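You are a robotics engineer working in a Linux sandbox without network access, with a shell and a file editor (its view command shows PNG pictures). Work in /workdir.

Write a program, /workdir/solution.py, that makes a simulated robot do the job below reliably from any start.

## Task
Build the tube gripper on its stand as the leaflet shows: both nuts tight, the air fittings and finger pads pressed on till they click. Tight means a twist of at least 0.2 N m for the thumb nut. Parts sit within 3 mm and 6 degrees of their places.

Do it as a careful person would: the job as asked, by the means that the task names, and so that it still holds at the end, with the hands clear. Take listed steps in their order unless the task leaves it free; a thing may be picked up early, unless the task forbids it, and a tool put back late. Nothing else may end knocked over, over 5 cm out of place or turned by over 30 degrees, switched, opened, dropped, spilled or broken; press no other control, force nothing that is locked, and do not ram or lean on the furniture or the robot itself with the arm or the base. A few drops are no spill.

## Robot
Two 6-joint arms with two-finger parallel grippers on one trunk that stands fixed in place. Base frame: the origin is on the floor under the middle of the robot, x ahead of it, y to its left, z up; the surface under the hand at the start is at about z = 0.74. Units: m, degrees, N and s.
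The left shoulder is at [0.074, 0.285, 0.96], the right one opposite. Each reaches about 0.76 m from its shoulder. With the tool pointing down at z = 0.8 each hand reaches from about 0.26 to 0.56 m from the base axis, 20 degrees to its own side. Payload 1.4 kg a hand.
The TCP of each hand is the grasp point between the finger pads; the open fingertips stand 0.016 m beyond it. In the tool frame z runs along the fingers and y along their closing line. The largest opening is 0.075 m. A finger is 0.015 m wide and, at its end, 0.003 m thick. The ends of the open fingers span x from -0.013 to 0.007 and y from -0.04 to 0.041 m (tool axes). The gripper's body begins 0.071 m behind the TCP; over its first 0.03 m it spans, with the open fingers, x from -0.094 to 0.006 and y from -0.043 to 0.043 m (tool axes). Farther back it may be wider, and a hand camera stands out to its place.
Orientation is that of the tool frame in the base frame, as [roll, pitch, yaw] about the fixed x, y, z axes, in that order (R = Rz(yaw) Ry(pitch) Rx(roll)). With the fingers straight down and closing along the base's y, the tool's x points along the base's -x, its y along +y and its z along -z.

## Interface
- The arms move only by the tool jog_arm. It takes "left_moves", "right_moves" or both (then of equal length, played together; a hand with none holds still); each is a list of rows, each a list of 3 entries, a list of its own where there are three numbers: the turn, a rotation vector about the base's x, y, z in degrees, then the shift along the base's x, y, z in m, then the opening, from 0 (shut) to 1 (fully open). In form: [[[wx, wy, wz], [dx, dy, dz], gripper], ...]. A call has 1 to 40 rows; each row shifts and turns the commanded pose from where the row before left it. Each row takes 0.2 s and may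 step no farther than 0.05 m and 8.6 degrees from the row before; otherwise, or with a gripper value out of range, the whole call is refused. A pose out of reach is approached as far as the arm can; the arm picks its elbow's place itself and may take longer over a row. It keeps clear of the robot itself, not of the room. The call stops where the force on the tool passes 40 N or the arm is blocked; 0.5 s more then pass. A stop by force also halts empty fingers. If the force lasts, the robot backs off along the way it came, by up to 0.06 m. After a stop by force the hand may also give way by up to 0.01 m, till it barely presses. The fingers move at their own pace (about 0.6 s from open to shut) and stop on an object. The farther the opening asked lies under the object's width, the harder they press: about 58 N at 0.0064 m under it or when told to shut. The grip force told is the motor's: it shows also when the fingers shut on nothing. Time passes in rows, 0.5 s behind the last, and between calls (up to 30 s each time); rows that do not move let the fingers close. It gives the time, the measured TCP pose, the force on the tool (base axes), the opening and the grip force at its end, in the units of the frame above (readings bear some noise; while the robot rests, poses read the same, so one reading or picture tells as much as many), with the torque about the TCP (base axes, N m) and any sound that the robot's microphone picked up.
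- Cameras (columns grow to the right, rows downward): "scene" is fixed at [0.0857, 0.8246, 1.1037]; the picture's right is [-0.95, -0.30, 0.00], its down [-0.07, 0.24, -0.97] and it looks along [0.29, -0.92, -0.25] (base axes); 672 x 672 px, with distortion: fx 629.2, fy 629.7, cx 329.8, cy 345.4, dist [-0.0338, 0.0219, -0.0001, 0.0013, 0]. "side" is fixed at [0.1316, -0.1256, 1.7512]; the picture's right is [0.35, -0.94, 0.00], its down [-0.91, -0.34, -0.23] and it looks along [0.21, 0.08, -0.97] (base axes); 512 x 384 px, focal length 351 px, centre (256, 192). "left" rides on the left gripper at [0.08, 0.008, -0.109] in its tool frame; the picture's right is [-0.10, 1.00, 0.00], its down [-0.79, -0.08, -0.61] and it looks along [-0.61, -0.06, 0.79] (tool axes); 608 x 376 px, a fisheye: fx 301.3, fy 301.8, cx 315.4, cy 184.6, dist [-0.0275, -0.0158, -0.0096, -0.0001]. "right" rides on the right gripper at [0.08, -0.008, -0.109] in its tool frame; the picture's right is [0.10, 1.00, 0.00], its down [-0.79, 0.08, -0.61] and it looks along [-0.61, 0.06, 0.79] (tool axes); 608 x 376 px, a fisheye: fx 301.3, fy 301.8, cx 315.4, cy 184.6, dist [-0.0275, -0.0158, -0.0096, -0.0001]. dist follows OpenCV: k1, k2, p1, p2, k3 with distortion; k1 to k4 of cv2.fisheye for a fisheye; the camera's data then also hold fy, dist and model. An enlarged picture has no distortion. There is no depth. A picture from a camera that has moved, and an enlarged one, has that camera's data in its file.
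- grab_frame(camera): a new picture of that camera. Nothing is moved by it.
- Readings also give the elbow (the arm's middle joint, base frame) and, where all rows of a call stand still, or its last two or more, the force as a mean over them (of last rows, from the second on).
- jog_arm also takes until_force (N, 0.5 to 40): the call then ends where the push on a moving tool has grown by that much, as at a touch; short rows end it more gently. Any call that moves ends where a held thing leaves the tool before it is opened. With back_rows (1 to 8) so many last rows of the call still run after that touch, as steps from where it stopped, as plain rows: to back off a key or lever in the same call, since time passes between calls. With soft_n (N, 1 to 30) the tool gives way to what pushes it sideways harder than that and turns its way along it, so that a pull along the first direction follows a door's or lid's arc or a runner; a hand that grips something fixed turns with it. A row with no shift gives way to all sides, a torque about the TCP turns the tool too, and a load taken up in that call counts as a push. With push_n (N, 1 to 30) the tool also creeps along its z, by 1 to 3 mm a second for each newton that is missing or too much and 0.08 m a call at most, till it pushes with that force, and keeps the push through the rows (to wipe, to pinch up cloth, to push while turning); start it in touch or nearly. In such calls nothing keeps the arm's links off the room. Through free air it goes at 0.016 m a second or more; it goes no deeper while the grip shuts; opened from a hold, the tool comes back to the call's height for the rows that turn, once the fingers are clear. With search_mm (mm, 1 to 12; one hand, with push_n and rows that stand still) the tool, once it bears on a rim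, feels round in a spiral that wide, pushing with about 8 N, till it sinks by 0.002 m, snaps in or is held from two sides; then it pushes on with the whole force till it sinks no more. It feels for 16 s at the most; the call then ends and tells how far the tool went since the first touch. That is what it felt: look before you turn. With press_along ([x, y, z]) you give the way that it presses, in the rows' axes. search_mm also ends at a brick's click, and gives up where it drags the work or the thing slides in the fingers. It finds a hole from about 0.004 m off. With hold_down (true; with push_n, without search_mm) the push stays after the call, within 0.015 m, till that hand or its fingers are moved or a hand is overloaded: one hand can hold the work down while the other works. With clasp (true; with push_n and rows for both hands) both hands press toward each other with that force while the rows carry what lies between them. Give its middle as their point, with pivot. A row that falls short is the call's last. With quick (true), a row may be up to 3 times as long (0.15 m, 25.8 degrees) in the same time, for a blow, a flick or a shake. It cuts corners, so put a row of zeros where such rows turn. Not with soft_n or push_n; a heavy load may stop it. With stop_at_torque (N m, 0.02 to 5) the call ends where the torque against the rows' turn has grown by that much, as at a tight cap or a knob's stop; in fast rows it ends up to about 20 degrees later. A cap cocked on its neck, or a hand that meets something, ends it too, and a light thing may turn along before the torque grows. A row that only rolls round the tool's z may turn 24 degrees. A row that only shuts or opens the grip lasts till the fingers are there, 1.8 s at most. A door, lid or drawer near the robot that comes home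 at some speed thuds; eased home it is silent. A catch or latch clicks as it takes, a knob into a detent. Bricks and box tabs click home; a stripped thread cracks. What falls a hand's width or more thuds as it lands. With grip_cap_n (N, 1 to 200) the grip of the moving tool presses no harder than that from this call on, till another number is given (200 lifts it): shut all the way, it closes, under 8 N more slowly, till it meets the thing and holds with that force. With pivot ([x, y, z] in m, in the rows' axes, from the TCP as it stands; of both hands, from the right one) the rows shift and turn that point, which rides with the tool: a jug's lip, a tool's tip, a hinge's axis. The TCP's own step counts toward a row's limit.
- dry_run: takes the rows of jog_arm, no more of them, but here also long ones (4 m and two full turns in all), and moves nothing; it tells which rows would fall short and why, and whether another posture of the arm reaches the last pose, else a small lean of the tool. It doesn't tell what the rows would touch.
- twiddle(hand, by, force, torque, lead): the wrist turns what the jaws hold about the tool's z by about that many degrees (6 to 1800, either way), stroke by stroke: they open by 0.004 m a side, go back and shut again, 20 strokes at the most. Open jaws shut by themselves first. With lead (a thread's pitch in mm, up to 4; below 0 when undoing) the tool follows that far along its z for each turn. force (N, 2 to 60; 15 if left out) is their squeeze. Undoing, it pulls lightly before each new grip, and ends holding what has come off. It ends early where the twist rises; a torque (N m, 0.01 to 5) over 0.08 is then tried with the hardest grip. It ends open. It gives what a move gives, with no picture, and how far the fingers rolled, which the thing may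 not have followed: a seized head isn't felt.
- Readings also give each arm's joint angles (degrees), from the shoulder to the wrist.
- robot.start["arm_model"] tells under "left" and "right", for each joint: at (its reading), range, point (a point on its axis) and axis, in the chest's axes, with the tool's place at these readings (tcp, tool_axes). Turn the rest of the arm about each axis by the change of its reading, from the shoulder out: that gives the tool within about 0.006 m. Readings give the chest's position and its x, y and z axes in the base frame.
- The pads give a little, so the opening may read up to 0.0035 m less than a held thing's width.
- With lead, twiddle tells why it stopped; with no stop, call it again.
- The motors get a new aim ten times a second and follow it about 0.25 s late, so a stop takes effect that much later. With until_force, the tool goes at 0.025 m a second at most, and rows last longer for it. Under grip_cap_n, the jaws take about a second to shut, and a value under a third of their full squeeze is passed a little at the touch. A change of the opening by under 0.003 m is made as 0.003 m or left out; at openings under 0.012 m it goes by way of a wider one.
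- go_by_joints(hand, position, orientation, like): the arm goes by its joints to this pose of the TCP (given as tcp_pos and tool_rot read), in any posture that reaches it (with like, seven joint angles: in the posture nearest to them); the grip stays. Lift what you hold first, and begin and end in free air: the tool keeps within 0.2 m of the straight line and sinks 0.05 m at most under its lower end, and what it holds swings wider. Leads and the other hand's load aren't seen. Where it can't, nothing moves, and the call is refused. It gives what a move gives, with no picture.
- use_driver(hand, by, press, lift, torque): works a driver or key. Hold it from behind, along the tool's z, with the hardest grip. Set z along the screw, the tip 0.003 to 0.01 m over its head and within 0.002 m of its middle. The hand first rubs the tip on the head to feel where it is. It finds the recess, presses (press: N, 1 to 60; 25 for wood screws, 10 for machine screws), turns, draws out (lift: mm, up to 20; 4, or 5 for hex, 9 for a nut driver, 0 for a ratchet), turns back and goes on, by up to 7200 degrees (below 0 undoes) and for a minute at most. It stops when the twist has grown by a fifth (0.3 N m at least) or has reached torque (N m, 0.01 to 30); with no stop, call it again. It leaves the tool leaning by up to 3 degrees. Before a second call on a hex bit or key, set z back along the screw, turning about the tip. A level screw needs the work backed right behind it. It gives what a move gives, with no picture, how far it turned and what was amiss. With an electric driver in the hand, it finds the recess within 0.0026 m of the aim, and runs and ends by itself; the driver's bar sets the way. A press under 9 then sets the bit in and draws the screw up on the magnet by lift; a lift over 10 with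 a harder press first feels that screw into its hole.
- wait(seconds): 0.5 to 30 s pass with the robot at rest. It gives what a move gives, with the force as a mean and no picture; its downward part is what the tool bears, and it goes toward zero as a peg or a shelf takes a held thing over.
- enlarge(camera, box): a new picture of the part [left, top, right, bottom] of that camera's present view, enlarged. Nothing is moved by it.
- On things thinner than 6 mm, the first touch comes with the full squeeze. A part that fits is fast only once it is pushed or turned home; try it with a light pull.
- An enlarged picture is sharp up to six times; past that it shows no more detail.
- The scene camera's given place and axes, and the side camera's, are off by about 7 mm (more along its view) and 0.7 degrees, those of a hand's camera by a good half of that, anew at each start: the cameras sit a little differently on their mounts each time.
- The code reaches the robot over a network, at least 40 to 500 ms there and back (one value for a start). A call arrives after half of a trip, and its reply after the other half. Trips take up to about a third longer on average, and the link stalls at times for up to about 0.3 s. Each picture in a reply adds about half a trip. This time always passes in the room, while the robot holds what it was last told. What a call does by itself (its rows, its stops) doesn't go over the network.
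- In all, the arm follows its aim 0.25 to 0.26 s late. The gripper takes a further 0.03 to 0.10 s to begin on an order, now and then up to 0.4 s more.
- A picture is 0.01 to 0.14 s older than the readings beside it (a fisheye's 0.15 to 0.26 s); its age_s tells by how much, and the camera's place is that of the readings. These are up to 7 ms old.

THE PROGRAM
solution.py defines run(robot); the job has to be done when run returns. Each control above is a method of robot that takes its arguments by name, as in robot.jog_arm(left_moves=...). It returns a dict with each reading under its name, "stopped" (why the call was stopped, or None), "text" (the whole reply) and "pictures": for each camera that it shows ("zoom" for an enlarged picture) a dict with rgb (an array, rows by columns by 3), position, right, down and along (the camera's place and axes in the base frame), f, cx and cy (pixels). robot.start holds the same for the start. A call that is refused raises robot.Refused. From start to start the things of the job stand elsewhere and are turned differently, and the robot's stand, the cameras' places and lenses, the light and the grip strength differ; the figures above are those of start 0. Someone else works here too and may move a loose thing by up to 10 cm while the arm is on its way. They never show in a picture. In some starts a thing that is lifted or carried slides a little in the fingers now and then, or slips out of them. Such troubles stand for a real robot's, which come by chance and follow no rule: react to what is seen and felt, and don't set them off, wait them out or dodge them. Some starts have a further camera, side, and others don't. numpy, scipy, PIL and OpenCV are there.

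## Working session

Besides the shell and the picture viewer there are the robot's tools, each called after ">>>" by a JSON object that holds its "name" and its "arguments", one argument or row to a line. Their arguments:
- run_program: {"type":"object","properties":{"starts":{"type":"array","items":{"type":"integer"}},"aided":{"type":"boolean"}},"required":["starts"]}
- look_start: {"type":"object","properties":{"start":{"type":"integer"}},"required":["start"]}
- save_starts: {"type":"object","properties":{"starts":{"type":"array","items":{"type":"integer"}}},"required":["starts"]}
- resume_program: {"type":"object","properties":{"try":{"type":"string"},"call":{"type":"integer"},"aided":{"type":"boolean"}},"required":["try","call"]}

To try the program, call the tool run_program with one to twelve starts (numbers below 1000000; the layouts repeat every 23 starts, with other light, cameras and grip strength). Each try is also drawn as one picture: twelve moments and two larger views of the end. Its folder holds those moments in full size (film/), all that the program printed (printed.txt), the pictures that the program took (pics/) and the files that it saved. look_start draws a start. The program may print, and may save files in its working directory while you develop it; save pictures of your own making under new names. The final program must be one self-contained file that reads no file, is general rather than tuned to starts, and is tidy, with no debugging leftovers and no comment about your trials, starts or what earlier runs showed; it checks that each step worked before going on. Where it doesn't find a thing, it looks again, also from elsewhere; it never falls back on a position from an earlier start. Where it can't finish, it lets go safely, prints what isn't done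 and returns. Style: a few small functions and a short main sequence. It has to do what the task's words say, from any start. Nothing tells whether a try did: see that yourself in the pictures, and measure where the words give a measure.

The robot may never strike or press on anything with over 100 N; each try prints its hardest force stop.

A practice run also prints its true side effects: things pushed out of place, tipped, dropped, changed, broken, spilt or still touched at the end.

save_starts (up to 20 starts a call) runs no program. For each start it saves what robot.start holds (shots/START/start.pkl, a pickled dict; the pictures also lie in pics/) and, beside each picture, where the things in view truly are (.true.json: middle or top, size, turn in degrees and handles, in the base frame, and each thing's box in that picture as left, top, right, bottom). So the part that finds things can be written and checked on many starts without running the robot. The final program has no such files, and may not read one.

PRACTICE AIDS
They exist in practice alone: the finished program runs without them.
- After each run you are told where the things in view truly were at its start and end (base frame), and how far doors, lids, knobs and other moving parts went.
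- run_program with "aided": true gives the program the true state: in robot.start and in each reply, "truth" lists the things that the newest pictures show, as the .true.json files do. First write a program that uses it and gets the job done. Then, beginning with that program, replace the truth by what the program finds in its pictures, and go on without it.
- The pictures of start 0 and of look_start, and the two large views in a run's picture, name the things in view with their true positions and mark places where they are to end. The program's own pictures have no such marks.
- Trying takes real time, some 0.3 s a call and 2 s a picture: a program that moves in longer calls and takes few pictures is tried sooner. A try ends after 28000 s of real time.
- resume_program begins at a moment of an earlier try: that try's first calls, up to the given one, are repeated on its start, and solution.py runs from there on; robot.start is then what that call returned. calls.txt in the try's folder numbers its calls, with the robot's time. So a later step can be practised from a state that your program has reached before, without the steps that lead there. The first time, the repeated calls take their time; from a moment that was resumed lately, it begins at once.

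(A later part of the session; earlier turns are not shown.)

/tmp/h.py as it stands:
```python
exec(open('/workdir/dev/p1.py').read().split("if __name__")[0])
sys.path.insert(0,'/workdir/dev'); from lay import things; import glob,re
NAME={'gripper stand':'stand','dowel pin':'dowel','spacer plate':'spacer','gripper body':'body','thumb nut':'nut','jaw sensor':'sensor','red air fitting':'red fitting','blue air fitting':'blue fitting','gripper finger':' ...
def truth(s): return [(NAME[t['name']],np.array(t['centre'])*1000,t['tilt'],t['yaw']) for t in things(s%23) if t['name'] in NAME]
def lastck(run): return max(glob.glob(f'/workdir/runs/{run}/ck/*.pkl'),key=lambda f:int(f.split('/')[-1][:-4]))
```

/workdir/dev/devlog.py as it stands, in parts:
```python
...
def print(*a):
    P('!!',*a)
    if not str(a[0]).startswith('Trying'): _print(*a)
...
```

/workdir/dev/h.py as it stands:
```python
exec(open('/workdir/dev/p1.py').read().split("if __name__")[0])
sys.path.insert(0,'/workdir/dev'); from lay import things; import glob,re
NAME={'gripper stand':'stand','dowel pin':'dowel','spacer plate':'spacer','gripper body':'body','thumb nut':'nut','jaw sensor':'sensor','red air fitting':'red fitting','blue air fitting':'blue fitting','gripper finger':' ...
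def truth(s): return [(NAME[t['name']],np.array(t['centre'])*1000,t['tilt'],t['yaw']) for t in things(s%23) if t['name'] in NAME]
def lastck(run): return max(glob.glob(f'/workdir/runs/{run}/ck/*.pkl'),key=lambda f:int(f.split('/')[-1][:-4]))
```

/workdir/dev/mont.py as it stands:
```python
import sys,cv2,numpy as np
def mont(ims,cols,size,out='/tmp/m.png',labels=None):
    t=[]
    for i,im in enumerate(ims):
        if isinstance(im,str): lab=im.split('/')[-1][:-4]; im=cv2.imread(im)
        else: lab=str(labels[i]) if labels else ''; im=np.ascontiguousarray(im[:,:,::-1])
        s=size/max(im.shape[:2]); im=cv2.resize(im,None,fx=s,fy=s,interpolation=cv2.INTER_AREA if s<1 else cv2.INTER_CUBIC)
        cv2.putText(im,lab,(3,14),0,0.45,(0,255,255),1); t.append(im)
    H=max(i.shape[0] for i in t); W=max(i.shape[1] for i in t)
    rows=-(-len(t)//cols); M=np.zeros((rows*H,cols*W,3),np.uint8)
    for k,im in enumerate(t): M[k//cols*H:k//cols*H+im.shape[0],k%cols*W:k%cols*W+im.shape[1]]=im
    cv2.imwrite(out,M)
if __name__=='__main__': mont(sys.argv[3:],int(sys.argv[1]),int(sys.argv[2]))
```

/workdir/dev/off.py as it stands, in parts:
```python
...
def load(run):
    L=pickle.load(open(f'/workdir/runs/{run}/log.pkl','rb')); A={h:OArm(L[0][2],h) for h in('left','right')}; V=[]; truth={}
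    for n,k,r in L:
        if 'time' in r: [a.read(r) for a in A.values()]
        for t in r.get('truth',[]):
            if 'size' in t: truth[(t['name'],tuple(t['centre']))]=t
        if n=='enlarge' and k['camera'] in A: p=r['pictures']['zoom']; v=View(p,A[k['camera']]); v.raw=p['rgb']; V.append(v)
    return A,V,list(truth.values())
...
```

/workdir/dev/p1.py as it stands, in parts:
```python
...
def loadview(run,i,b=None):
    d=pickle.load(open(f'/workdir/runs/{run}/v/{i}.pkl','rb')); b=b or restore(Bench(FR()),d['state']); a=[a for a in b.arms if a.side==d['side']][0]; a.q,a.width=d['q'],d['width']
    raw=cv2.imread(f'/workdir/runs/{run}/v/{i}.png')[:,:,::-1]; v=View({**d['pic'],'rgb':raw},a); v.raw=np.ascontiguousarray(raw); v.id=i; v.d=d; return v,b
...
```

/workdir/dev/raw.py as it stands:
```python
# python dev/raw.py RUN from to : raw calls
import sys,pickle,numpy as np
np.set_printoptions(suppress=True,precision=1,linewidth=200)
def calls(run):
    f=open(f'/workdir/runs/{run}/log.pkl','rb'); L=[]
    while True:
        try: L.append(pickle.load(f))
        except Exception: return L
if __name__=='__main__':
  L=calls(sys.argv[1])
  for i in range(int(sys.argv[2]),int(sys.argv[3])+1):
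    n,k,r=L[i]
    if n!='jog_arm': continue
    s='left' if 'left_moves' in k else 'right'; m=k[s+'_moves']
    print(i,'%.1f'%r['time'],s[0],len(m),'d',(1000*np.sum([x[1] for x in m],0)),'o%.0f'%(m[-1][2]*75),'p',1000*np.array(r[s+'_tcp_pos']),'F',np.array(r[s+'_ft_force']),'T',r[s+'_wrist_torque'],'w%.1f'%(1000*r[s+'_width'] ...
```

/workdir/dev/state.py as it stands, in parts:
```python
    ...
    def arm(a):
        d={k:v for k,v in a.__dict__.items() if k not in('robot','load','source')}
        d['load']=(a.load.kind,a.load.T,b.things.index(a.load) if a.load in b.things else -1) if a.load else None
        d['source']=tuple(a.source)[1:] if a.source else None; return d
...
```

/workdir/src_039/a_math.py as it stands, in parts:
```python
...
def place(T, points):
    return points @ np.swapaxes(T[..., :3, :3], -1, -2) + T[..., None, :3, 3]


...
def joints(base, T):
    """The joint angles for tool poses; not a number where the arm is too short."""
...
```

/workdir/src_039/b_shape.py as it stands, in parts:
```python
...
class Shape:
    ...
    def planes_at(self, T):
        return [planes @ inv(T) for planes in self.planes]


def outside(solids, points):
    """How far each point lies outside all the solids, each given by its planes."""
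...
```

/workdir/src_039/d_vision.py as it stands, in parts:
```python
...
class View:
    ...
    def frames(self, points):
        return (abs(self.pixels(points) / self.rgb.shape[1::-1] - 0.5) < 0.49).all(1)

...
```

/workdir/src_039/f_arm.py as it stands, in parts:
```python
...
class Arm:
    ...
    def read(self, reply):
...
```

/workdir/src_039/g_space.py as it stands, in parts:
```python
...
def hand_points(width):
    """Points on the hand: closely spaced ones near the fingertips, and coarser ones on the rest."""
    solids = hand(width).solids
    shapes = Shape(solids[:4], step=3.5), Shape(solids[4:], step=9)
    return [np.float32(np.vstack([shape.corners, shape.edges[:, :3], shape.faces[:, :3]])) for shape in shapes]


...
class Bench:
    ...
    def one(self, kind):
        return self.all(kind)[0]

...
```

```bash
cd /workdir; grep "finger\|review dropped \['\|aside" runs/039_start34/log.txt | grep -v "fit stand\|push\|hold " | cut -c1-170 | head -24; echo; grep "finger\|review dropped \['\|aside" runs/039_start30/log.txt | grep -v "fit stand\|push\|hold " | cut -c1-170 | head -24; echo; grep "sensor\|review dropped \['\|aside\|Trying" runs/039_start38/log.txt | grep -v "fit stand\|push" | cut -c1-200 | head -34
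```

```text
[185 334s c89] aside red fitting 1
[185 334s c89] - set_aside [<<run_path>.Thing object at 0x7fe6c6a7a390>]
[195 360s c94] !! Trying again: the fingers do not get down beside the red fitting
[203 369s c98] aside red fitting 1
[203 369s c98] - set_aside [<<run_path>.Thing object at 0x7fe6c678c9b0>]
[760 1379s c154] CHECK step 10 finger 760
[887 1558s c176] !! Trying again: no finger is to be seen
[966 1683s c197] inspect finger False v 203 [227.4  80.5 760. ] moved 0.0 tilt 84.0 sup 0.00 col 0.41 credit -0.50
[1018 1763s c209] !! Trying again: no finger is to be seen
[1148 1953s c236] inspect finger False v 260 [244.2  76.9 759.4] moved 0.0 tilt 2.0 sup 0.02 col 0.31 credit -0.48
[1148 1953s c236] !! Trying again: no finger is to be seen
[1281 2158s c272] inspect finger False v 302 [ 263.  -231.   731.8] moved 18.6 tilt 91.0 sup 0.01 col 0.91 credit -0.49
[1281 2158s c272] !! Trying again: no finger is to be seen
[1336 2247s c286] inspect finger False v 319 [266.2 138.3 737.2] moved 0.0 tilt 104.0 sup 0.10 col 0.91 credit -0.40
[1389 2326s c299] inspect finger False v 336 [ 268.  -218.1  741.1] moved 0.0 tilt 95.0 sup 0.09 col 0.82 credit -0.41
[1418 2372s c307] inspect finger False v 345 [273.3 132.5 741.3] moved 0.0 tilt 86.0 sup 0.18 col 0.84 credit -0.32
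[1418 2372s c307] !! Trying again: no finger is to be seen
[1450 2424s c315] inspect finger False v 355 [ 264.7 -112.5  737.9] moved 25.1 tilt 87.0 sup 0.02 col 0.47 credit -0.48
[1552 2578s c338] !! Trying again: no finger is to be seen
[1682 2765s c364] inspect finger True v 428 [326.5 291.6 768.1] moved 3.4 tilt 0.0 sup 0.89 col 0.99 credit 0.39
[1685 2771s c366] inspect finger True v 429 [443.3  16.4 767.5] moved 1.8 tilt 0.0 sup 0.83 col 0.99 credit 0.33
[1685 2771s c367] plan finger [326. 292. 768.] left skew [ 0. -0. -0.] w 20 open 36.0 36.0 tilt 15.0 15.0 q [ 15.  29. 123.  35.  15. -57.] [ -6.  44.  65.  68.  17. -96.
[1688 2780s c368]    obs finger v 430 sup 0.87 col 1.00 turn [-0.4  0.7  0.1] shift [-1.9 -0.9 -0.1]
[1718 2818s c372] sighted finger [ 0.3 -0.1 -0.3 -0.1  0.4 -0.5]

[674 1321s c119] !! Trying again: the fingers do not get down beside the red fitting
[731 1400s c127] !! Trying again: the fingers do not get down beside the blue fitting
[795 1504s c137] CHECK step 10 finger 795
[901 1676s c164] inspect finger False v 174 [ 175.5 -242.1  750.2] moved 0.0 tilt 89.0 sup 0.03 col 0.33 credit -0.47
[937 1738s c174] inspect finger False v 185 [ 202.4 -197.7  735.7] moved 15.2 tilt 90.0 sup 0.31 col 0.01 credit -0.29
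[944 1757s c176] inspect finger False v 187 [ 203.5 -185.2  749.6] moved 13.0 tilt 88.0 sup 0.00 col 0.44 credit -0.50
[944 1757s c176] !! Trying again: no finger is to be seen
[1000 1855s c192] inspect finger False v 204 [217.  177.9 747.9] moved 0.0 tilt 96.0 sup 0.23 col 0.83 credit -0.27
[1061 1959s c208] inspect finger False v 223 [ 206.2 -184.   737.4] moved 17.7 tilt 86.0 sup 0.25 col 0.35 credit -0.25
[1072 1991s c213] inspect finger False v 226 [ 200.6 -199.4  742.7] moved 12.0 tilt 89.0 sup 0.08 col 0.00 credit -0.42
[1101 2043s c221] inspect finger False v 235 [208.9 226.4 736.8] moved 0.0 tilt 101.0 sup 0.26 col 0.92 credit -0.24
[1101 2043s c221] !! Trying again: no finger is to be seen
[1130 2091s c230] inspect finger False v 244 [209.9 147.8 756.3] moved 0.0 tilt 90.0 sup 0.17 col 0.76 credit -0.33
[1187 2182s c246] inspect finger False v 262 [ 196.6 -196.1  753.9] moved 8.9 tilt 89.0 sup 0.11 col 0.86 credit -0.39
[1197 2206s c251] inspect finger False v 265 [ 184.1 -194.3  750.5] moved 21.8 tilt 85.0 sup 0.27 col 0.01 credit -0.29
[1252 2298s c265] inspect finger False v 282 [209.9 210.7 761.6] moved 0.0 tilt 91.0 sup 0.24 col 0.87 credit -0.27
[1252 2298s c265] !! Trying again: no finger is to be seen
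[1306 2384s c279] inspect finger False v 299 [ 206.3 -198.6  753.7] moved 0.0 tilt 71.0 sup 0.03 col 0.91 credit -0.47
[1316 2406s c284] inspect finger False v 302 [ 200.2 -200.6  749.4] moved 14.2 tilt 89.0 sup 0.09 col 0.06 credit -0.41
[1396 2541s c308] inspect finger False v 327 [183.6 135.1 753.4] moved 0.0 tilt 90.0 sup 0.00 col 0.30 credit -0.50
[1396 2541s c308] !! Trying again: no finger is to be seen
[1478 2679s c329] inspect finger False v 352 [218.6 169.  761.4] moved 0.0 tilt 91.0 sup 0.12 col 0.52 credit -0.38
[1481 2682s c330] inspect finger False v 353 [210.9 164.2 751.3] moved 0.0 tilt 94.0 sup 0.17 col 0.76 credit -0.33
[1532 2763s c342] !! Trying again: no finger is to be seen

[135 263s c58] inspect sensor True v 41 [ 531.1 -112.7  772.6] moved 3.2 tilt 2.0 sup 0.87 col 0.84 credit 0.22
[141 271s c59] inspect sensor True v 43 [531.9 -66.3 772.7] moved 2.9 tilt 2.0 sup 0.73 col 0.94 credit 0.05
[179 336s c68] aside body 11
[179 336s c68] - set_aside [<<run_path>.Thing object at 0x7f3f36ba2db0>, <<run_path>.Thing object at 0x7f3f36ba3650>, <<run_path>.Thing object at 0x7f3f36ba1490>, <<run_path>.Thing object at 0x7f3f36b
[201 381s c77] aside blue fitting 11
[201 381s c77] - set_aside [<<run_path>.Thing object at 0x7f3f34926ed0>, <<run_path>.Thing object at 0x7f3f36aee7b0>, <<run_path>.Thing object at 0x7f3f36ba18b0>, <<run_path>.Thing object at 0x7f3f36b
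[223 416s c83] aside pad 11
[223 416s c83] - set_aside [<<run_path>.Thing object at 0x7f3f34924470>, <<run_path>.Thing object at 0x7f3f34925a30>, <<run_path>.Thing object at 0x7f3f36ba2db0>, <<run_path>.Thing object at 0x7f3f36b
[241 446s c88] aside nut 11
[241 446s c88] - set_aside [<<run_path>.Thing object at 0x7f3f36b26150>, <<run_path>.Thing object at 0x7f3f36bbac30>, <<run_path>.Thing object at 0x7f3f36bd1610>, <<run_path>.Thing object at 0x7f3f349
[650 1329s c136] CHECK step 6 sensor 650
[650 1329s c138] plan sensor [ 531. -113.  773.] right skew [0. 0. 0.] w 10 open 26.0 26.0 tilt 44.0 45.0 q [ 28.  38. 106.  -9.  19.  15.] [ 33.  59.  47.  50. -42. -68.] final
[654 1343s c139]    obs sensor v 116 sup 0.87 col 0.89 turn [0.  0.2 0.1] shift [-0.3  0.7  0.1]
[661 1352s c139]    hold sensor v 117 sup 0.78 col 0.95 turn [ 1.7 -0.3 -0.2] shift [0.3 0.1 1.3]
[664 1358s c140] !! Trying again: a pose is beyond the right arm's reach
[669 1368s c140]    hold sensor v 119 sup 0.84 col 0.96 turn [ 0.  -0.1  0. ] shift [-0.1 -0.  -0.2]
[688 1394s c142] sighted sensor None
[694 1402s c143] inspect sensor False v 124 [ 533.6 -109.7  786.3] moved 0.0 tilt 1.0 sup 0.14 col 0.21 credit -0.44
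[694 1402s c143] review dropped ['sensor']
[700 1411s c145] inspect sensor False v 126 [ 551.4 -126.   745. ] moved 35.7 tilt 91.0 sup 0.07 col 0.03 credit -0.38
[703 1416s c145] inspect sensor False v 127 [ 535.5 -132.9  762.3] moved 0.0 tilt 89.0 sup 0.47 col 0.89 credit -0.08
[703 1416s c147] plan sensor [532. -66. 773.] right skew [-0. -0.  0.] w 10 open 26.0 26.0 tilt 43.0 45.0 q [34. 43. 96. -2. 22. 20.] [ 33.  58.  47.  49. -42. -67.] final
[706 1423s c147]    obs sensor v 128 sup 0.87 col 0.82 turn [-1.6 -1.1  0.3] shift [-0.5  0.9  0.7]
[713 1432s c148]    hold sensor v 129 sup 0.81 col 0.94 turn [-1.   0.1 -0.1] shift [0.1 0.3 1.3]
[716 1438s c148] !! Trying again: a pose is beyond the right arm's reach
[721 1446s c149]    hold sensor v 131 sup 0.78 col 0.96 turn [-0.5  0.2  0. ] shift [-0.7 -0.   0.5]
[740 1473s c151] sighted sensor None
[746 1480s c151] inspect sensor False v 136 [533.6 -63.8 787.1] moved 0.0 tilt 0.0 sup 0.06 col 0.28 credit -0.51
[746 1480s c151] review dropped ['sensor']
[749 1484s c152] inspect sensor False v 137 [ 533.7 -110.8  772. ] moved 0.0 tilt 0.0 sup 0.23 col 0.16 credit -0.40
[752 1488s c153] inspect sensor False v 138 [534.7 -65.8 772. ] moved 0.0 tilt 0.0 sup 0.21 col 0.49 credit -0.43
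[755 1491s c153] inspect sensor False v 139 [ 536.9 -132.5  762.3] moved 0.0 tilt 91.0 sup 0.46 col 0.93 credit -0.10
[761 1500s c155] inspect sensor False v 141 [ 545.  -124.4  750.9] moved 8.8 tilt 86.0 sup 0.14 col 0.07 credit -0.42
[796 1561s c160] inspect sensor False v 152 [ 532.8 -127.3  772. ] moved 16.6 tilt 80.0 sup 0.21 col 0.59 credit -0.37
```

```bash
cd /workdir; for x in "38 650 690" "27 440 460" "31 470 530" "33 685 702" "36 705 725"; do set -- $x; echo "== $1"; awk -F'[][ ]' -v A=$2 -v B=$3 '{n=$2+0} (n>=A&&n<=B)' runs/039_start$1/log.txt | sed 's/ c[0-9]*\]/]/' | cut -c1-190 | grep -v "^\[[0-9]* [0-9]*s\] - \(pick\|insert\|recover\)"; done
```

```text
== 38
[650 1329s]    fit stand v 115 sup 0.56 col 0.89 turn [0.1 0.4 0.3] shift [ 2.2 -1.3  0.3]
[650 1329s] sighted nut [-1.1 -1.2 -0.2 -0.   0.1  0.1]
[650 1329s] DONE nut failures 0 254s
[650 1329s] CHECK step 6 sensor 650
[650 1329s] plan sensor [ 531. -113.  773.] right skew [0. 0. 0.] w 10 open 26.0 26.0 tilt 44.0 45.0 q [ 28.  38. 106.  -9.  19.  15.] [ 33.  59.  47.  50. -42. -68.] final
[654 1343s]    obs sensor v 116 sup 0.87 col 0.89 turn [0.  0.2 0.1] shift [-0.3  0.7  0.1]
[661 1352s]    hold sensor v 117 sup 0.78 col 0.95 turn [ 1.7 -0.3 -0.2] shift [0.3 0.1 1.3]
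[664 1358s]    fit stand v 118 sup 0.58 col 0.88 turn [-0.6  0.3 -0.2] shift [9.1 7.2 4.6]
[664 1358s] !! Trying again: a pose is beyond the right arm's reach
[666 1362s] - put_down
[669 1368s]    hold sensor v 119 sup 0.84 col 0.96 turn [ 0.  -0.1  0. ] shift [-0.1 -0.  -0.2]
[674 1374s]     push [-0.  -0.  -1.5] left [ 2.6  3.1 12.8] F [-7.5, -2.4, 9.0] w 9.1
[682 1385s]    fit stand v 120 sup 0.67 col 0.82 turn [-0.  -0.   0.1] shift [-8.1 -6.  -4. ]
[685 1390s]    fit stand v 121 sup 0.62 col 0.92 turn [ 0.2 -0.1 -0.2] shift [ 1.3 -1.6  1. ]
[688 1394s]    fit stand v 122 sup 0.71 col 0.73 turn [0.2 0.1 0. ] shift [-0.7  0.9 -0.4]
[688 1394s] sighted sensor None
[688 1394s] - survey
== 27
[440 663s]    fit stand v 96 sup 0.67 col 0.75 turn [-0.4 -0.1 -0.2] shift [-0.   0.9  3. ]
[443 666s]     push [-0. -0. -2.] left [-0.3  0.3 -1.5] F [2.4, -1.1, -4.0] w 41.9
[444 668s]     push [-0. -0. -5.] left [-1.3 -0.4  4.6] F [4.5, -2.0, 4.9] w 41.9
[445 669s]     push [-0. -0. -6.] left [0.9 1.4 4.3] F [1.9, -0.6, 5.9] w 41.9
[446 670s]     push [-0. -0. -2.] left [-1.1 -0.4 -0.4] F [-0.1, 1.4, -0.2] w 41.9
[452 676s]    fit stand v 97 sup 0.76 col 0.75 turn [0.3 0.3 0.1] shift [ 0.2 -0.2  0.7]
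[452 676s] sighted body [ 0.5  0.1 -0.1  0.3 -0.2 -0.1]
[452 676s] DONE body failures 0 69s
[452 676s] CHECK step 4 nut 452
[452 676s] plan nut [ 352. -205.  759.] left skew [0. 0. 0.] w 25.5 open 41.5 41.5 tilt 30.0 30.0 q [ -47.   79.   36.   57.   29. -109.] [-10.  43.  95.  38.  29. -98.] final
[455 683s]    obs nut v 98 sup 0.75 col 0.94 turn [ 3.9  0.5 -0.6] shift [-2.9  0.4  0.5]
[455 683s] !! Trying again: a pose is beyond the left arm's reach
[455 683s] - survey
[459 692s] review dropped []
== 31
[471 993s]    fit stand v 103 sup 0.78 col 0.95 turn [ 0.1  0.  -0. ] shift [0.  0.4 0.1]
[476 1000s]     push [-0. -0. -2.] left [-0.8 -1.7 -0.7] F [-0.7, 1.5, 2.0] w 24.3
[477 1002s]     push [-0. -0. -5.] left [-0.9 -2.3  0.1] F [-4.6, 4.4, 2.9] w 24.3
[478 1003s]     push [-0. -0. -2.] left [-1.2 -3.   1.2] F [9.3, -6.4, 2.4] w 24.3
[484 1014s]    fit stand v 104 sup 0.78 col 0.91 turn [-0.2  0.  -0.1] shift [0.7 0.1 0.2]
[484 1014s] sighted nut [-1.4  0.3 -0.2  0.5  0.7  5.1]
[484 1014s] - screw
[487 1020s]    fit stand v 105 sup 0.63 col 0.78 turn [ 0.  -0.2 -0.1] shift [ 9.6 -8.9  4.4]
[487 1020s] !! Trying again: a pose is beyond the left arm's reach
[491 1033s]    fit stand v 106 sup 0.57 col 0.77 turn [ 0.3 -0.1 -0.3] shift [-9.3  7.2 -4.1]
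[491 1033s] sighted nut [-1.4 -0.1  0.3  0.3  0.5  5.1]
[491 1033s] - screw
[495 1047s]    fit stand v 107 sup 0.77 col 0.80 turn [-0.4  0.5  0.4] shift [ 5.3 -3.9  2.1]
[495 1047s] !! Trying again: a pose is beyond the left arm's reach
[498 1053s]    fit stand v 108 sup 0.79 col 0.84 turn [ 0.2 -0.4  0.1] shift [-5.   5.5 -2.1]
[498 1053s] sighted nut [-1.2  0.3 -0.1  0.5  0.7  5. ]
[498 1053s] - screw
[501 1058s]    fit stand v 109 sup 0.29 col 0.61 turn [-0.  0.  0.] shift [0. 0. 0.]
[501 1058s] !! Trying again: the stand is not where it was
[501 1058s] - refind_stand
[507 1071s]    fit stand v 111 sup 0.78 col 0.88 turn [ 0.4 -0.5 -0.3] shift [ 2.  -3.   2.8]
[507 1071s] sighted nut [-1.3  0.4  0.4  0.5  0.6  5.2]
[507 1071s] - screw
[510 1076s]    fit stand v 112 sup 0.31 col 0.72 turn [-0.  0. -0.] shift [0. 0. 0.]
[510 1076s] !! Trying again: the stand is not where it was
[510 1076s] - refind_stand
[511 1079s]    > stopped in row 1 (left hand): the force on the tool passed its limit at 40 N (the readings are from after the stop); the commanded pose is now the measured one
[511 1079s] !! Trying again: the left arm stopped: stopped in row 1 (left hand): the force on the tool passed its limit at 40 N (the readings are from after the stop); the commanded pose is 
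[511 1079s] - refind_stand
[513 1082s]    anchor before [ 0. -0.  0. -0.  0.  0.] after [-0.   0.1  0.2  0.2  0.   0. ]
[519 1093s]    fit stand v 114 sup 0.80 col 0.86 turn [-0.2 -0.1 -0.4] shift [-1.9 -0.8 -0.3]
[519 1093s] sighted nut [-1.4  0.2 -0.2  0.5  0.7  5.1]
[519 1093s] - screw
[522 1100s]    fit stand v 115 sup 0.74 col 0.72 turn [-0.3  0.2  0.2] shift [ 5.5 -4.8  1.9]
[522 1100s] !! Trying again: a pose is beyond the left arm's reach
[526 1113s]    fit stand v 116 sup 0.62 col 0.80 turn [ 0.5 -0.5 -0.3] shift [-5.   4.8 -1.6]
[526 1113s] sighted nut [-1.5 -0.1  0.2  0.5  0.4  5.3]
[526 1113s] - screw
[530 1126s]    fit stand v 117 sup 0.87 col 0.87 turn [-0.3  0.3  0.5] shift [ 1.3 -1.  -0.4]
== 33
[697 1291s]    fit stand v 159 sup 0.70 col 0.92 turn [ 0.   0.2 -0. ] shift [ 0.7  1.5 -0.3]
[697 1291s] sighted nut [-1.1  0.1  0.   0.   0.8 -0.7]
[697 1291s] DONE nut failures 0 198s
[697 1291s] CHECK step 6 sensor 697
[697 1291s] plan sensor [478.   9. 775.] left skew [-0. -0. -0.] w 10 open 26.0 21.0 tilt 13.0 15.0 q [-34.  63.  51.  59.  -8. -32.] [-11.  44.  70.  55.  -3.  -9.] final
[700 1296s]    obs sensor v 160 sup 0.80 col 0.76 turn [-6.4 -0.7 -1.2] shift [-2.2 -1.2  0.2]
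[700 1296s] !! Trying again: a pose is beyond the left arm's reach
[700 1296s] - survey
== 36
[705 1269s]    fit stand v 129 sup 0.66 col 0.92 turn [ 0.1  0.3 -0.3] shift [-0.4 -1.6 -0.2]
[705 1269s] sighted sensor [-0.5 -0.3  0.1 -0.4 -0.4 -1.1]
[705 1269s] DONE sensor failures 0 84s
[705 1269s] CHECK step 7 sensor 705
[705 1269s] plan sensor [ 493. -122.  773.] right skew [ 0. -0.  0.] w 10 open 26.0 21.0 tilt 29.0 30.0 q [27. 39. 97. 14. 13. 19.] [ 37.  56.  47.  72. -30. -93.] final
[709 1279s]    obs sensor v 130 sup 0.89 col 0.93 turn [ 0.2 -0.5 -0.5] shift [ 0.2 -0.9  0.1]
[719 1289s]    hold sensor v 131 sup 0.80 col 0.93 turn [-1.2  0.4  0.2] shift [-0.2 -0.3  0.8]
[722 1294s]    fit stand v 132 sup 0.57 col 0.79 turn [-0.8 -0.7  0.6] shift [-0.4  3.7  3.6]
[722 1294s] !! Trying again: a pose is beyond the right arm's reach
[724 1297s] - put_down
```

```bash
cd /workdir; rm -f /tmp/m.png; python dev/mont.py 3 400 runs/039_start31/s/{105,107,109,112,115}_fit* runs/039_start38/s/118_fit*; python dev/raw.py 039_start31 499 513 | cut -c1-220
```

```text
499 1057.0 l 11 d [  8.5   7.1 -34.7] o35 p [499.7  12.1 867.6] F [ 7.2 -5.3  0.6] T [-0.19, -0.21, -0.01] w34.9  
502 1062.8 l 9 d [-41.5  79.7 133.1] o0 p [437.9 104.  989.1] F [ 0.6 -1.4  0.9] T [-0.01, 0.1, -0.04] w0.0  
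505 1069.4 l 5 d [  25.   -80.  -104.1] o0 p [467.9  24.5 889.2] F [-3.5  4.9  0.2] T [0.01, -0.03, -0.03] w0.0  
508 1075.1 l 11 d [ 14.6  -1.9 -29.5] o35 p [499.6  15.6 864. ] F [-5.8  3.7 -1.4] T [-0.25, -0.35, 0.04] w34.9  
511 1079.4 l 9 d [-41.   80.  133.2] o0 p [507.6   1.7 848.4] F [ 8.6 -6.8 -0.2] T [0.04, -0.03, -0.02] w3.8 stopped in row 1 (left hand): the force  
```

View /tmp/m.png

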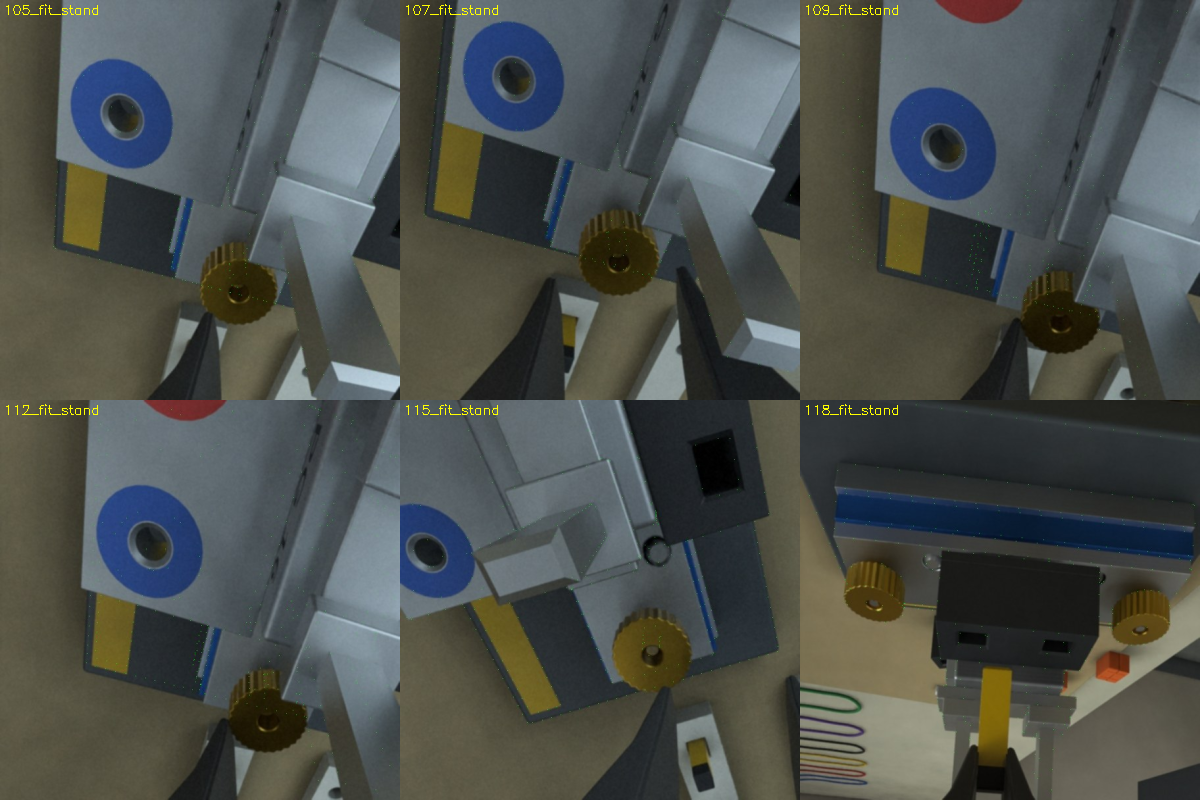

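```bash
cd /workdir; cat > /tmp/t8.py <<'E'
exec(open('/workdir/dev/h.py').read())
run='039_start31'
v,b=loadview(run,104); S=b.one('stand').T.copy()
for i in (104,105,106,107,109,111,112,115,117,118):
    v,b=loadview(run,i); st=b.one('stand'); 
    tips,rest=hand_points(round(v.width)); pl=st.shape.planes_at(S)
    P=place(v.tool,rest); d=outside(pl,P); 
    chain=v.arm.footing@np.array(frames(v.arm.base,v.q+v.arm.offset))
    print(i,v.arm.side,'q',v.q.round(1),'goal',v.arm.goal.round(1),'tips %.0f rest %.0f'%(outside(pl,place(v.tool,tips)).min(),d.min()),rest[d.argmin()].round(),'wrist',chain[4][:3,3].round(),'stand err',(st.T-S)[:3,3].round())
f=open(f'runs/{run}/log.pkl','rb'); L=[]
while True:
    try: L.append(pickle.load(f))
    except EOFError: break
for i in (485,486,492,493,499,500,508,509,511,520):
    n,k,r=L[i]; print(i,n,r['left_joint angles'],r['left_ft_force'],r['left_elbow'])
E
python /tmp/t8.py | cut -c1-220
```

```text
104 left q [-35.7  34.1  82.5  34.6 -10.  -19.9] goal [-35.7  34.7  82.2  34.8 -10.1 -20.2] tips 26 rest 20 [-11.  24. -52.] wrist [ 436.   61. 1050.] stand err [0. 0. 0.]
105 left q [-35.8  65.8  29.7  72.4  -0.9  33.5] goal [-36.1  67.4  27.8  78.3  -0.8  33.5] tips 22 rest 27 [  6.  20. -30.] wrist [ 500.   20. 1025.] stand err [1. 0. 0.]
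106 right q [38.3 42.5 71.6 36.2 -0.2 -1.8] goal [38.  42.5 72.2 35.2 -0.5 -2.1] tips 29 rest 27 [-51.  16. -32.] wrist [ 425.   13. 1048.] stand err [10. -9.  5.]
107 left q [-36.4  64.9  32.   73.9  -0.7  33.3] goal [-36.2  66.9  28.7  77.6  -0.7  33.7] tips 22 rest 22 [  6.  30. -30.] wrist [ 493.   18. 1023.] stand err [ 1. -2.  0.]
109 left q [-36.   66.7  28.8  71.5  -0.7  33.4] goal [-36.   67.8  27.   78.7  -0.6  33.5] tips 18 rest 29 [  91.   -9. -100.] wrist [ 501.   17. 1022.] stand err [ 1. -0.  0.]
111 left q [-35.6  33.6  84.   33.3  -9.9 -20.1] goal [-35.7  34.3  83.6  33.8 -10.1 -20.3] tips 24 rest 18 [-11.  24. -52.] wrist [ 434.   63. 1047.] stand err [-3.  1. -3.]
112 left q [-36.1  66.4  29.1  71.6  -0.9  33.6] goal [-36.4  67.6  27.5  78.4  -0.8  33.5] tips 20 rest 31 [  6.  23. -30.] wrist [ 500.   17. 1024.] stand err [-0. -2.  0.]
115 left q [-41.4  66.8  29.9  73.5 -10.1  60.8] goal [-41.2  67.8  29.3  81.2  -9.6  61.3] tips 21 rest 47 [  6. -33. -30.] wrist [ 470.  -21. 1016.] stand err [ 0. -2. -0.]
117 left q [-37.6  58.9  43.3  70.5  -0.5  56. ] goal [-37.8  59.5  43.   70.6  -0.8  56.1] tips 25 rest 28 [  6. -33. -30.] wrist [ 475.   17. 1024.] stand err [ 1. -2.  0.]
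118 left q [-34.1  59.6  36.8  69.7  -0.9   0.1] goal [-34.   59.9  36.   70.   -1.2  -0.1] tips 31 rest 25 [  6.  25. -60.] wrist [ 499.   38. 1048.] stand err [ 2. -3. -0.]
485 jog_arm [35.8, 65.8, 0.0, 29.2, 73.4, 91.2, -33.5] [-11.3, 7.6, -1.9] [0.2711, 0.1472, 1.0679]
486 wait [35.8, 65.7, 0.0, 30.1, 72.2, 90.9, -33.5] [-11.5, 8.4, -3.3] [0.2711, 0.1471, 1.0692]
492 jog_arm [-49.7, -11.6, 0.0, 107.3, 72.4, 90.2, -0.4] [1.2, 1.4, 1.5] [0.0392, 0.2749, 1.2191]
493 jog_arm [36.3, 64.7, 0.0, 32.2, 73.7, 90.6, -33.3] [-1.8, 1.0, -1.8] [0.2691, 0.1471, 1.0729]
499 jog_arm [36.0, 65.8, 0.0, 28.4, 73.5, 90.6, -33.4] [7.2, -5.3, 0.6] [0.271, 0.1471, 1.068]
500 wait [36.0, 66.7, 0.0, 28.9, 71.4, 90.7, -33.4] [-10.9, 7.5, -4.2] [0.2719, 0.146, 1.0639]
508 jog_arm [35.9, 66.2, 0.0, 28.3, 73.8, 91.0, -33.6] [-5.8, 3.7, -1.4] [0.2721, 0.1469, 1.066]
509 wait [36.1, 66.3, 0.0, 29.2, 71.5, 90.9, -33.6] [-12.3, 7.8, -3.4] [0.2719, 0.1458, 1.066]
511 jog_arm [36.3, 68.2, 0.0, 28.2, 69.7, 90.3, -32.9] [8.6, -6.8, -0.2] [0.274, 0.1429, 1.0581]
520 jog_arm [41.4, 65.9, 0.0, 29.4, 73.9, 99.9, -60.9] [-0.5, 0.7, -0.9] [0.2559, 0.1271, 1.0679]
```

```bash
cd /workdir; cat > /tmp/t9.py <<'E'
exec(open('/workdir/dev/h.py').read())
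R=[]
for f in glob.glob('/workdir/runs/03[679]_start*/v/*.pkl'):
    d=pickle.load(open(f,'rb')); a=d['state']['arms'][d['side']=='right']; told=joints(a['base'],a['told'])
    R.append(np.r_[told,d['q']-told])
R=np.array(R)
for lo,hi in zip((0,24,27,30,32,34,36,38,41,45,55,80),(24,27,30,32,34,36,38,41,45,55,80,180)):
    s=R[(R[:,2]>=lo)&(R[:,2]<hi)]
    if len(s): print(lo,hi,len(s),'mean',s[:,6:].mean(0).round(1),'p90abs',np.percentile(abs(s[:,6:]),90,axis=0).round(1),'max',abs(s[:,6:]).max(0).round(1))
E
python /tmp/t9.py
```

```text
0 24 2 mean [ 0.   1.  -1.9  1.  -0.   0.1] p90abs [0.1 1.5 2.3 1.2 0.1 0.2] max [0.1 1.6 2.4 1.2 0.1 0.2]
24 27 6 mean [-0.  -0.5  0.3 -0.4 -0.1  0.1] p90abs [0.3 1.1 2.  1.2 0.3 0.4] max [0.4 1.2 2.2 1.3 0.3 0.4]
27 30 13 mean [-0.  -0.5  0.4 -2.9 -0.  -0.1] p90abs [0.2 1.8 2.9 7.6 0.3 0.4] max [0.3 1.9 4.  7.9 0.6 0.5]
30 32 13 mean [-0.   0.1  0.3  0.2 -0.2 -0. ] p90abs [0.2 1.6 2.8 1.5 0.6 0.3] max [0.3 2.6 3.2 3.1 3.9 0.4]
32 34 42 mean [ 0.  -0.2  0.2 -0.1 -0.   0.1] p90abs [0.2 1.3 2.9 1.8 0.3 0.4] max [0.4 2.7 5.5 2.6 0.6 0.6]
34 36 92 mean [-0.  -0.1  0.  -0.1 -0.1  0.1] p90abs [0.3 1.5 2.9 1.8 0.4 0.5] max [0.5 3.  5.3 4.1 3.9 0.8]
36 38 125 mean [ 0.  -0.2  0.3 -0.2 -0.   0. ] p90abs [0.3 1.3 2.5 1.8 0.4 0.4] max [0.7 2.6 5.1 3.2 0.7 0.9]
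38 41 209 mean [-0.  -0.3  0.4 -0.2  0.1  0. ] p90abs [0.2 1.3 2.2 1.1 0.4 0.4] max [0.4 2.5 3.8 2.6 1.3 1.7]
41 45 355 mean [ 0.  -0.3  0.4 -0.2  0.   0. ] p90abs [0.3 1.1 1.9 1.1 0.5 0.5] max [0.5 2.5 4.3 2.6 2.3 0.8]
45 55 909 mean [ 0.  -0.1  0.2 -0.1  0.   0. ] p90abs [0.3 1.1 1.7 1.  0.4 0.4] max [1.5 3.1 4.4 3.3 3.4 1.6]
55 80 2594 mean [-0.  -0.   0.2 -0.   0.   0. ] p90abs [0.3 0.9 1.2 0.8 0.4 0.4] max [2.8 2.7 5.1 6.9 6.6 3.2]
80 180 3657 mean [0.  0.1 0.  0.  0.  0. ] p90abs [0.4 0.7 0.8 0.7 0.5 0.5] max [ 2.7  6.6  8.  10.6  6.6  3.7]
```

```bash
cd /workdir; cat >> /tmp/t9.py <<'E'
print('---')
for lo,hi in ((60,70),(70,74),(74,78),(78,82),(82,90)):
  for l2,h2 in ((0,32),(32,40),(40,60),(60,180)):
    s=R[(R[:,3]>=lo)&(R[:,3]<hi)&(R[:,2]>=l2)&(R[:,2]<h2)]
    if len(s): print('q4',lo,hi,'q3',l2,h2,len(s),'mean %.1f min %.1f'%(s[:,9].mean(),s[:,9].min()))
print(R[(R[:,2]<32)&(R[:,3]>60)].round(1))
E
python /tmp/t9.py | sed -n '/---/,$p'
```

```text
---
q4 60 70 q3 0 32 4 mean 0.1 min -0.4
q4 60 70 q3 32 40 100 mean -0.1 min -2.0
q4 60 70 q3 40 60 494 mean -0.0 min -2.1
q4 60 70 q3 60 180 1366 mean 0.0 min -1.6
q4 70 74 q3 0 32 2 mean 0.3 min -0.3
q4 70 74 q3 32 40 60 mean -0.2 min -1.6
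q4 70 74 q3 40 60 226 mean -0.1 min -1.6
q4 70 74 q3 60 180 467 mean -0.1 min -1.9
q4 74 78 q3 0 32 4 mean -0.9 min -3.6
q4 74 78 q3 32 40 59 mean -0.2 min -2.0
q4 74 78 q3 40 60 260 mean -0.2 min -2.2
q4 74 78 q3 60 180 368 mean -0.2 min -1.4
q4 78 82 q3 0 32 8 mean -3.3 min -7.7
q4 78 82 q3 32 40 72 mean 0.0 min -3.2
q4 78 82 q3 40 60 233 mean -0.3 min -2.6
q4 78 82 q3 60 180 188 mean -0.2 min -1.9
q4 82 90 q3 0 32 5 mean -2.1 min -7.9
q4 82 90 q3 32 40 22 mean -0.9 min -4.1
q4 82 90 q3 40 60 51 mean -0.3 min -2.3
q4 82 90 q3 60 180 10 mean -0.2 min -1.0
[[-25.8  55.9  31.1  74.4  -6.  -22.4  -0.1  -1.    1.1  -0.6  -0.2  -0. ]
 [-36.   67.7  27.2  78.6  -0.6  33.5   0.   -0.9   1.6  -7.1  -0.1  -0.1]
 [-36.2  66.8  28.8  77.5  -0.7  33.7  -0.2  -1.9   3.1  -3.6   0.1  -0.4]
 [-41.2  67.9  29.2  81.3  -9.6  61.3  -0.2  -1.1   0.7  -7.7  -0.6  -0.5]
 [-36.1  67.4  27.8  78.3  -0.8  33.5   0.2  -1.6   1.9  -5.9  -0.2   0. ]
 [-36.3  67.6  27.4  78.5  -0.8  33.5   0.3  -1.2   1.6  -6.9  -0.1   0.1]
 [-40.5  67.2  30.   66.8 -10.  -35.7  -0.1  -0.4   1.   -0.4  -0.1  -0.3]
 [-18.   67.5  25.9  86.1   0.6 -14.1  -0.2  -1.    2.2  -1.2  -0.1   0.4]
 [ -6.1  72.   31.2  71.6   4.5  23.8  -0.    0.1  -0.1  -0.3  -0.1   0. ]
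 [-36.2  72.2  24.   73.3  -6.2 -38.9  -0.    0.3  -1.4   0.9  -0.1   0.2]
 [-44.5  72.4  24.9  76.2  -5.3 -41.4  -0.1  -1.2   1.9  -1.3  -0.2   0.2]
 [ 39.1  58.7  25.7  81.1   8.5  39.6  -0.1  -0.3  -0.8   0.3   0.1  -0.1]
 [ 39.2  56.4  30.4  79.    8.3  39.8  -0.    0.3  -0.8   0.3  -0.1  -0.1]
 [ 35.8  54.   30.3  82.7   7.2  36.9  -0.2  -0.7   1.3  -0.7  -0.2  -0.3]
 [ 39.1  58.7  25.7  81.1   8.5  39.6  -0.1  -0.3  -0.8   0.3   0.1  -0.1]
 [-24.   66.5  28.2  76.7  -0.3 -12.7  -0.2   1.9  -4.    1.7   0.   -0.1]
 [ 33.5  62.6  26.8  65.8 -41.1 -67.5  -0.   -1.    0.5  -0.3  -0.1  -0.1]
 [-19.7  67.   27.   81.9  -7.  -64.7   0.1   0.   -0.6   0.4   0.    0.2]
 [ 33.6  63.6  27.   65.8 -40.6 -68.   -0.1   0.2  -0.8   0.6  -0.2  -0.1]
 [-38.8  62.6  29.4  86.3   2.   34.5   0.2  -0.1   0.2  -0.2   0.1  -0. ]
 [  3.8  71.4  30.3  69.8 -14.  102.1  -0.    0.4  -0.5   0.6  -0.   -0.1]
 [ 37.6  60.4  28.   86.4 -28.6 -92.4  -0.   -0.1  -0.2  -7.9   0.2   0.3]
 [ 34.9  71.8  25.4  87.4  13.1 -56.5   0.4   0.9  -1.1  -0.3  -0.3   0.3]]
```

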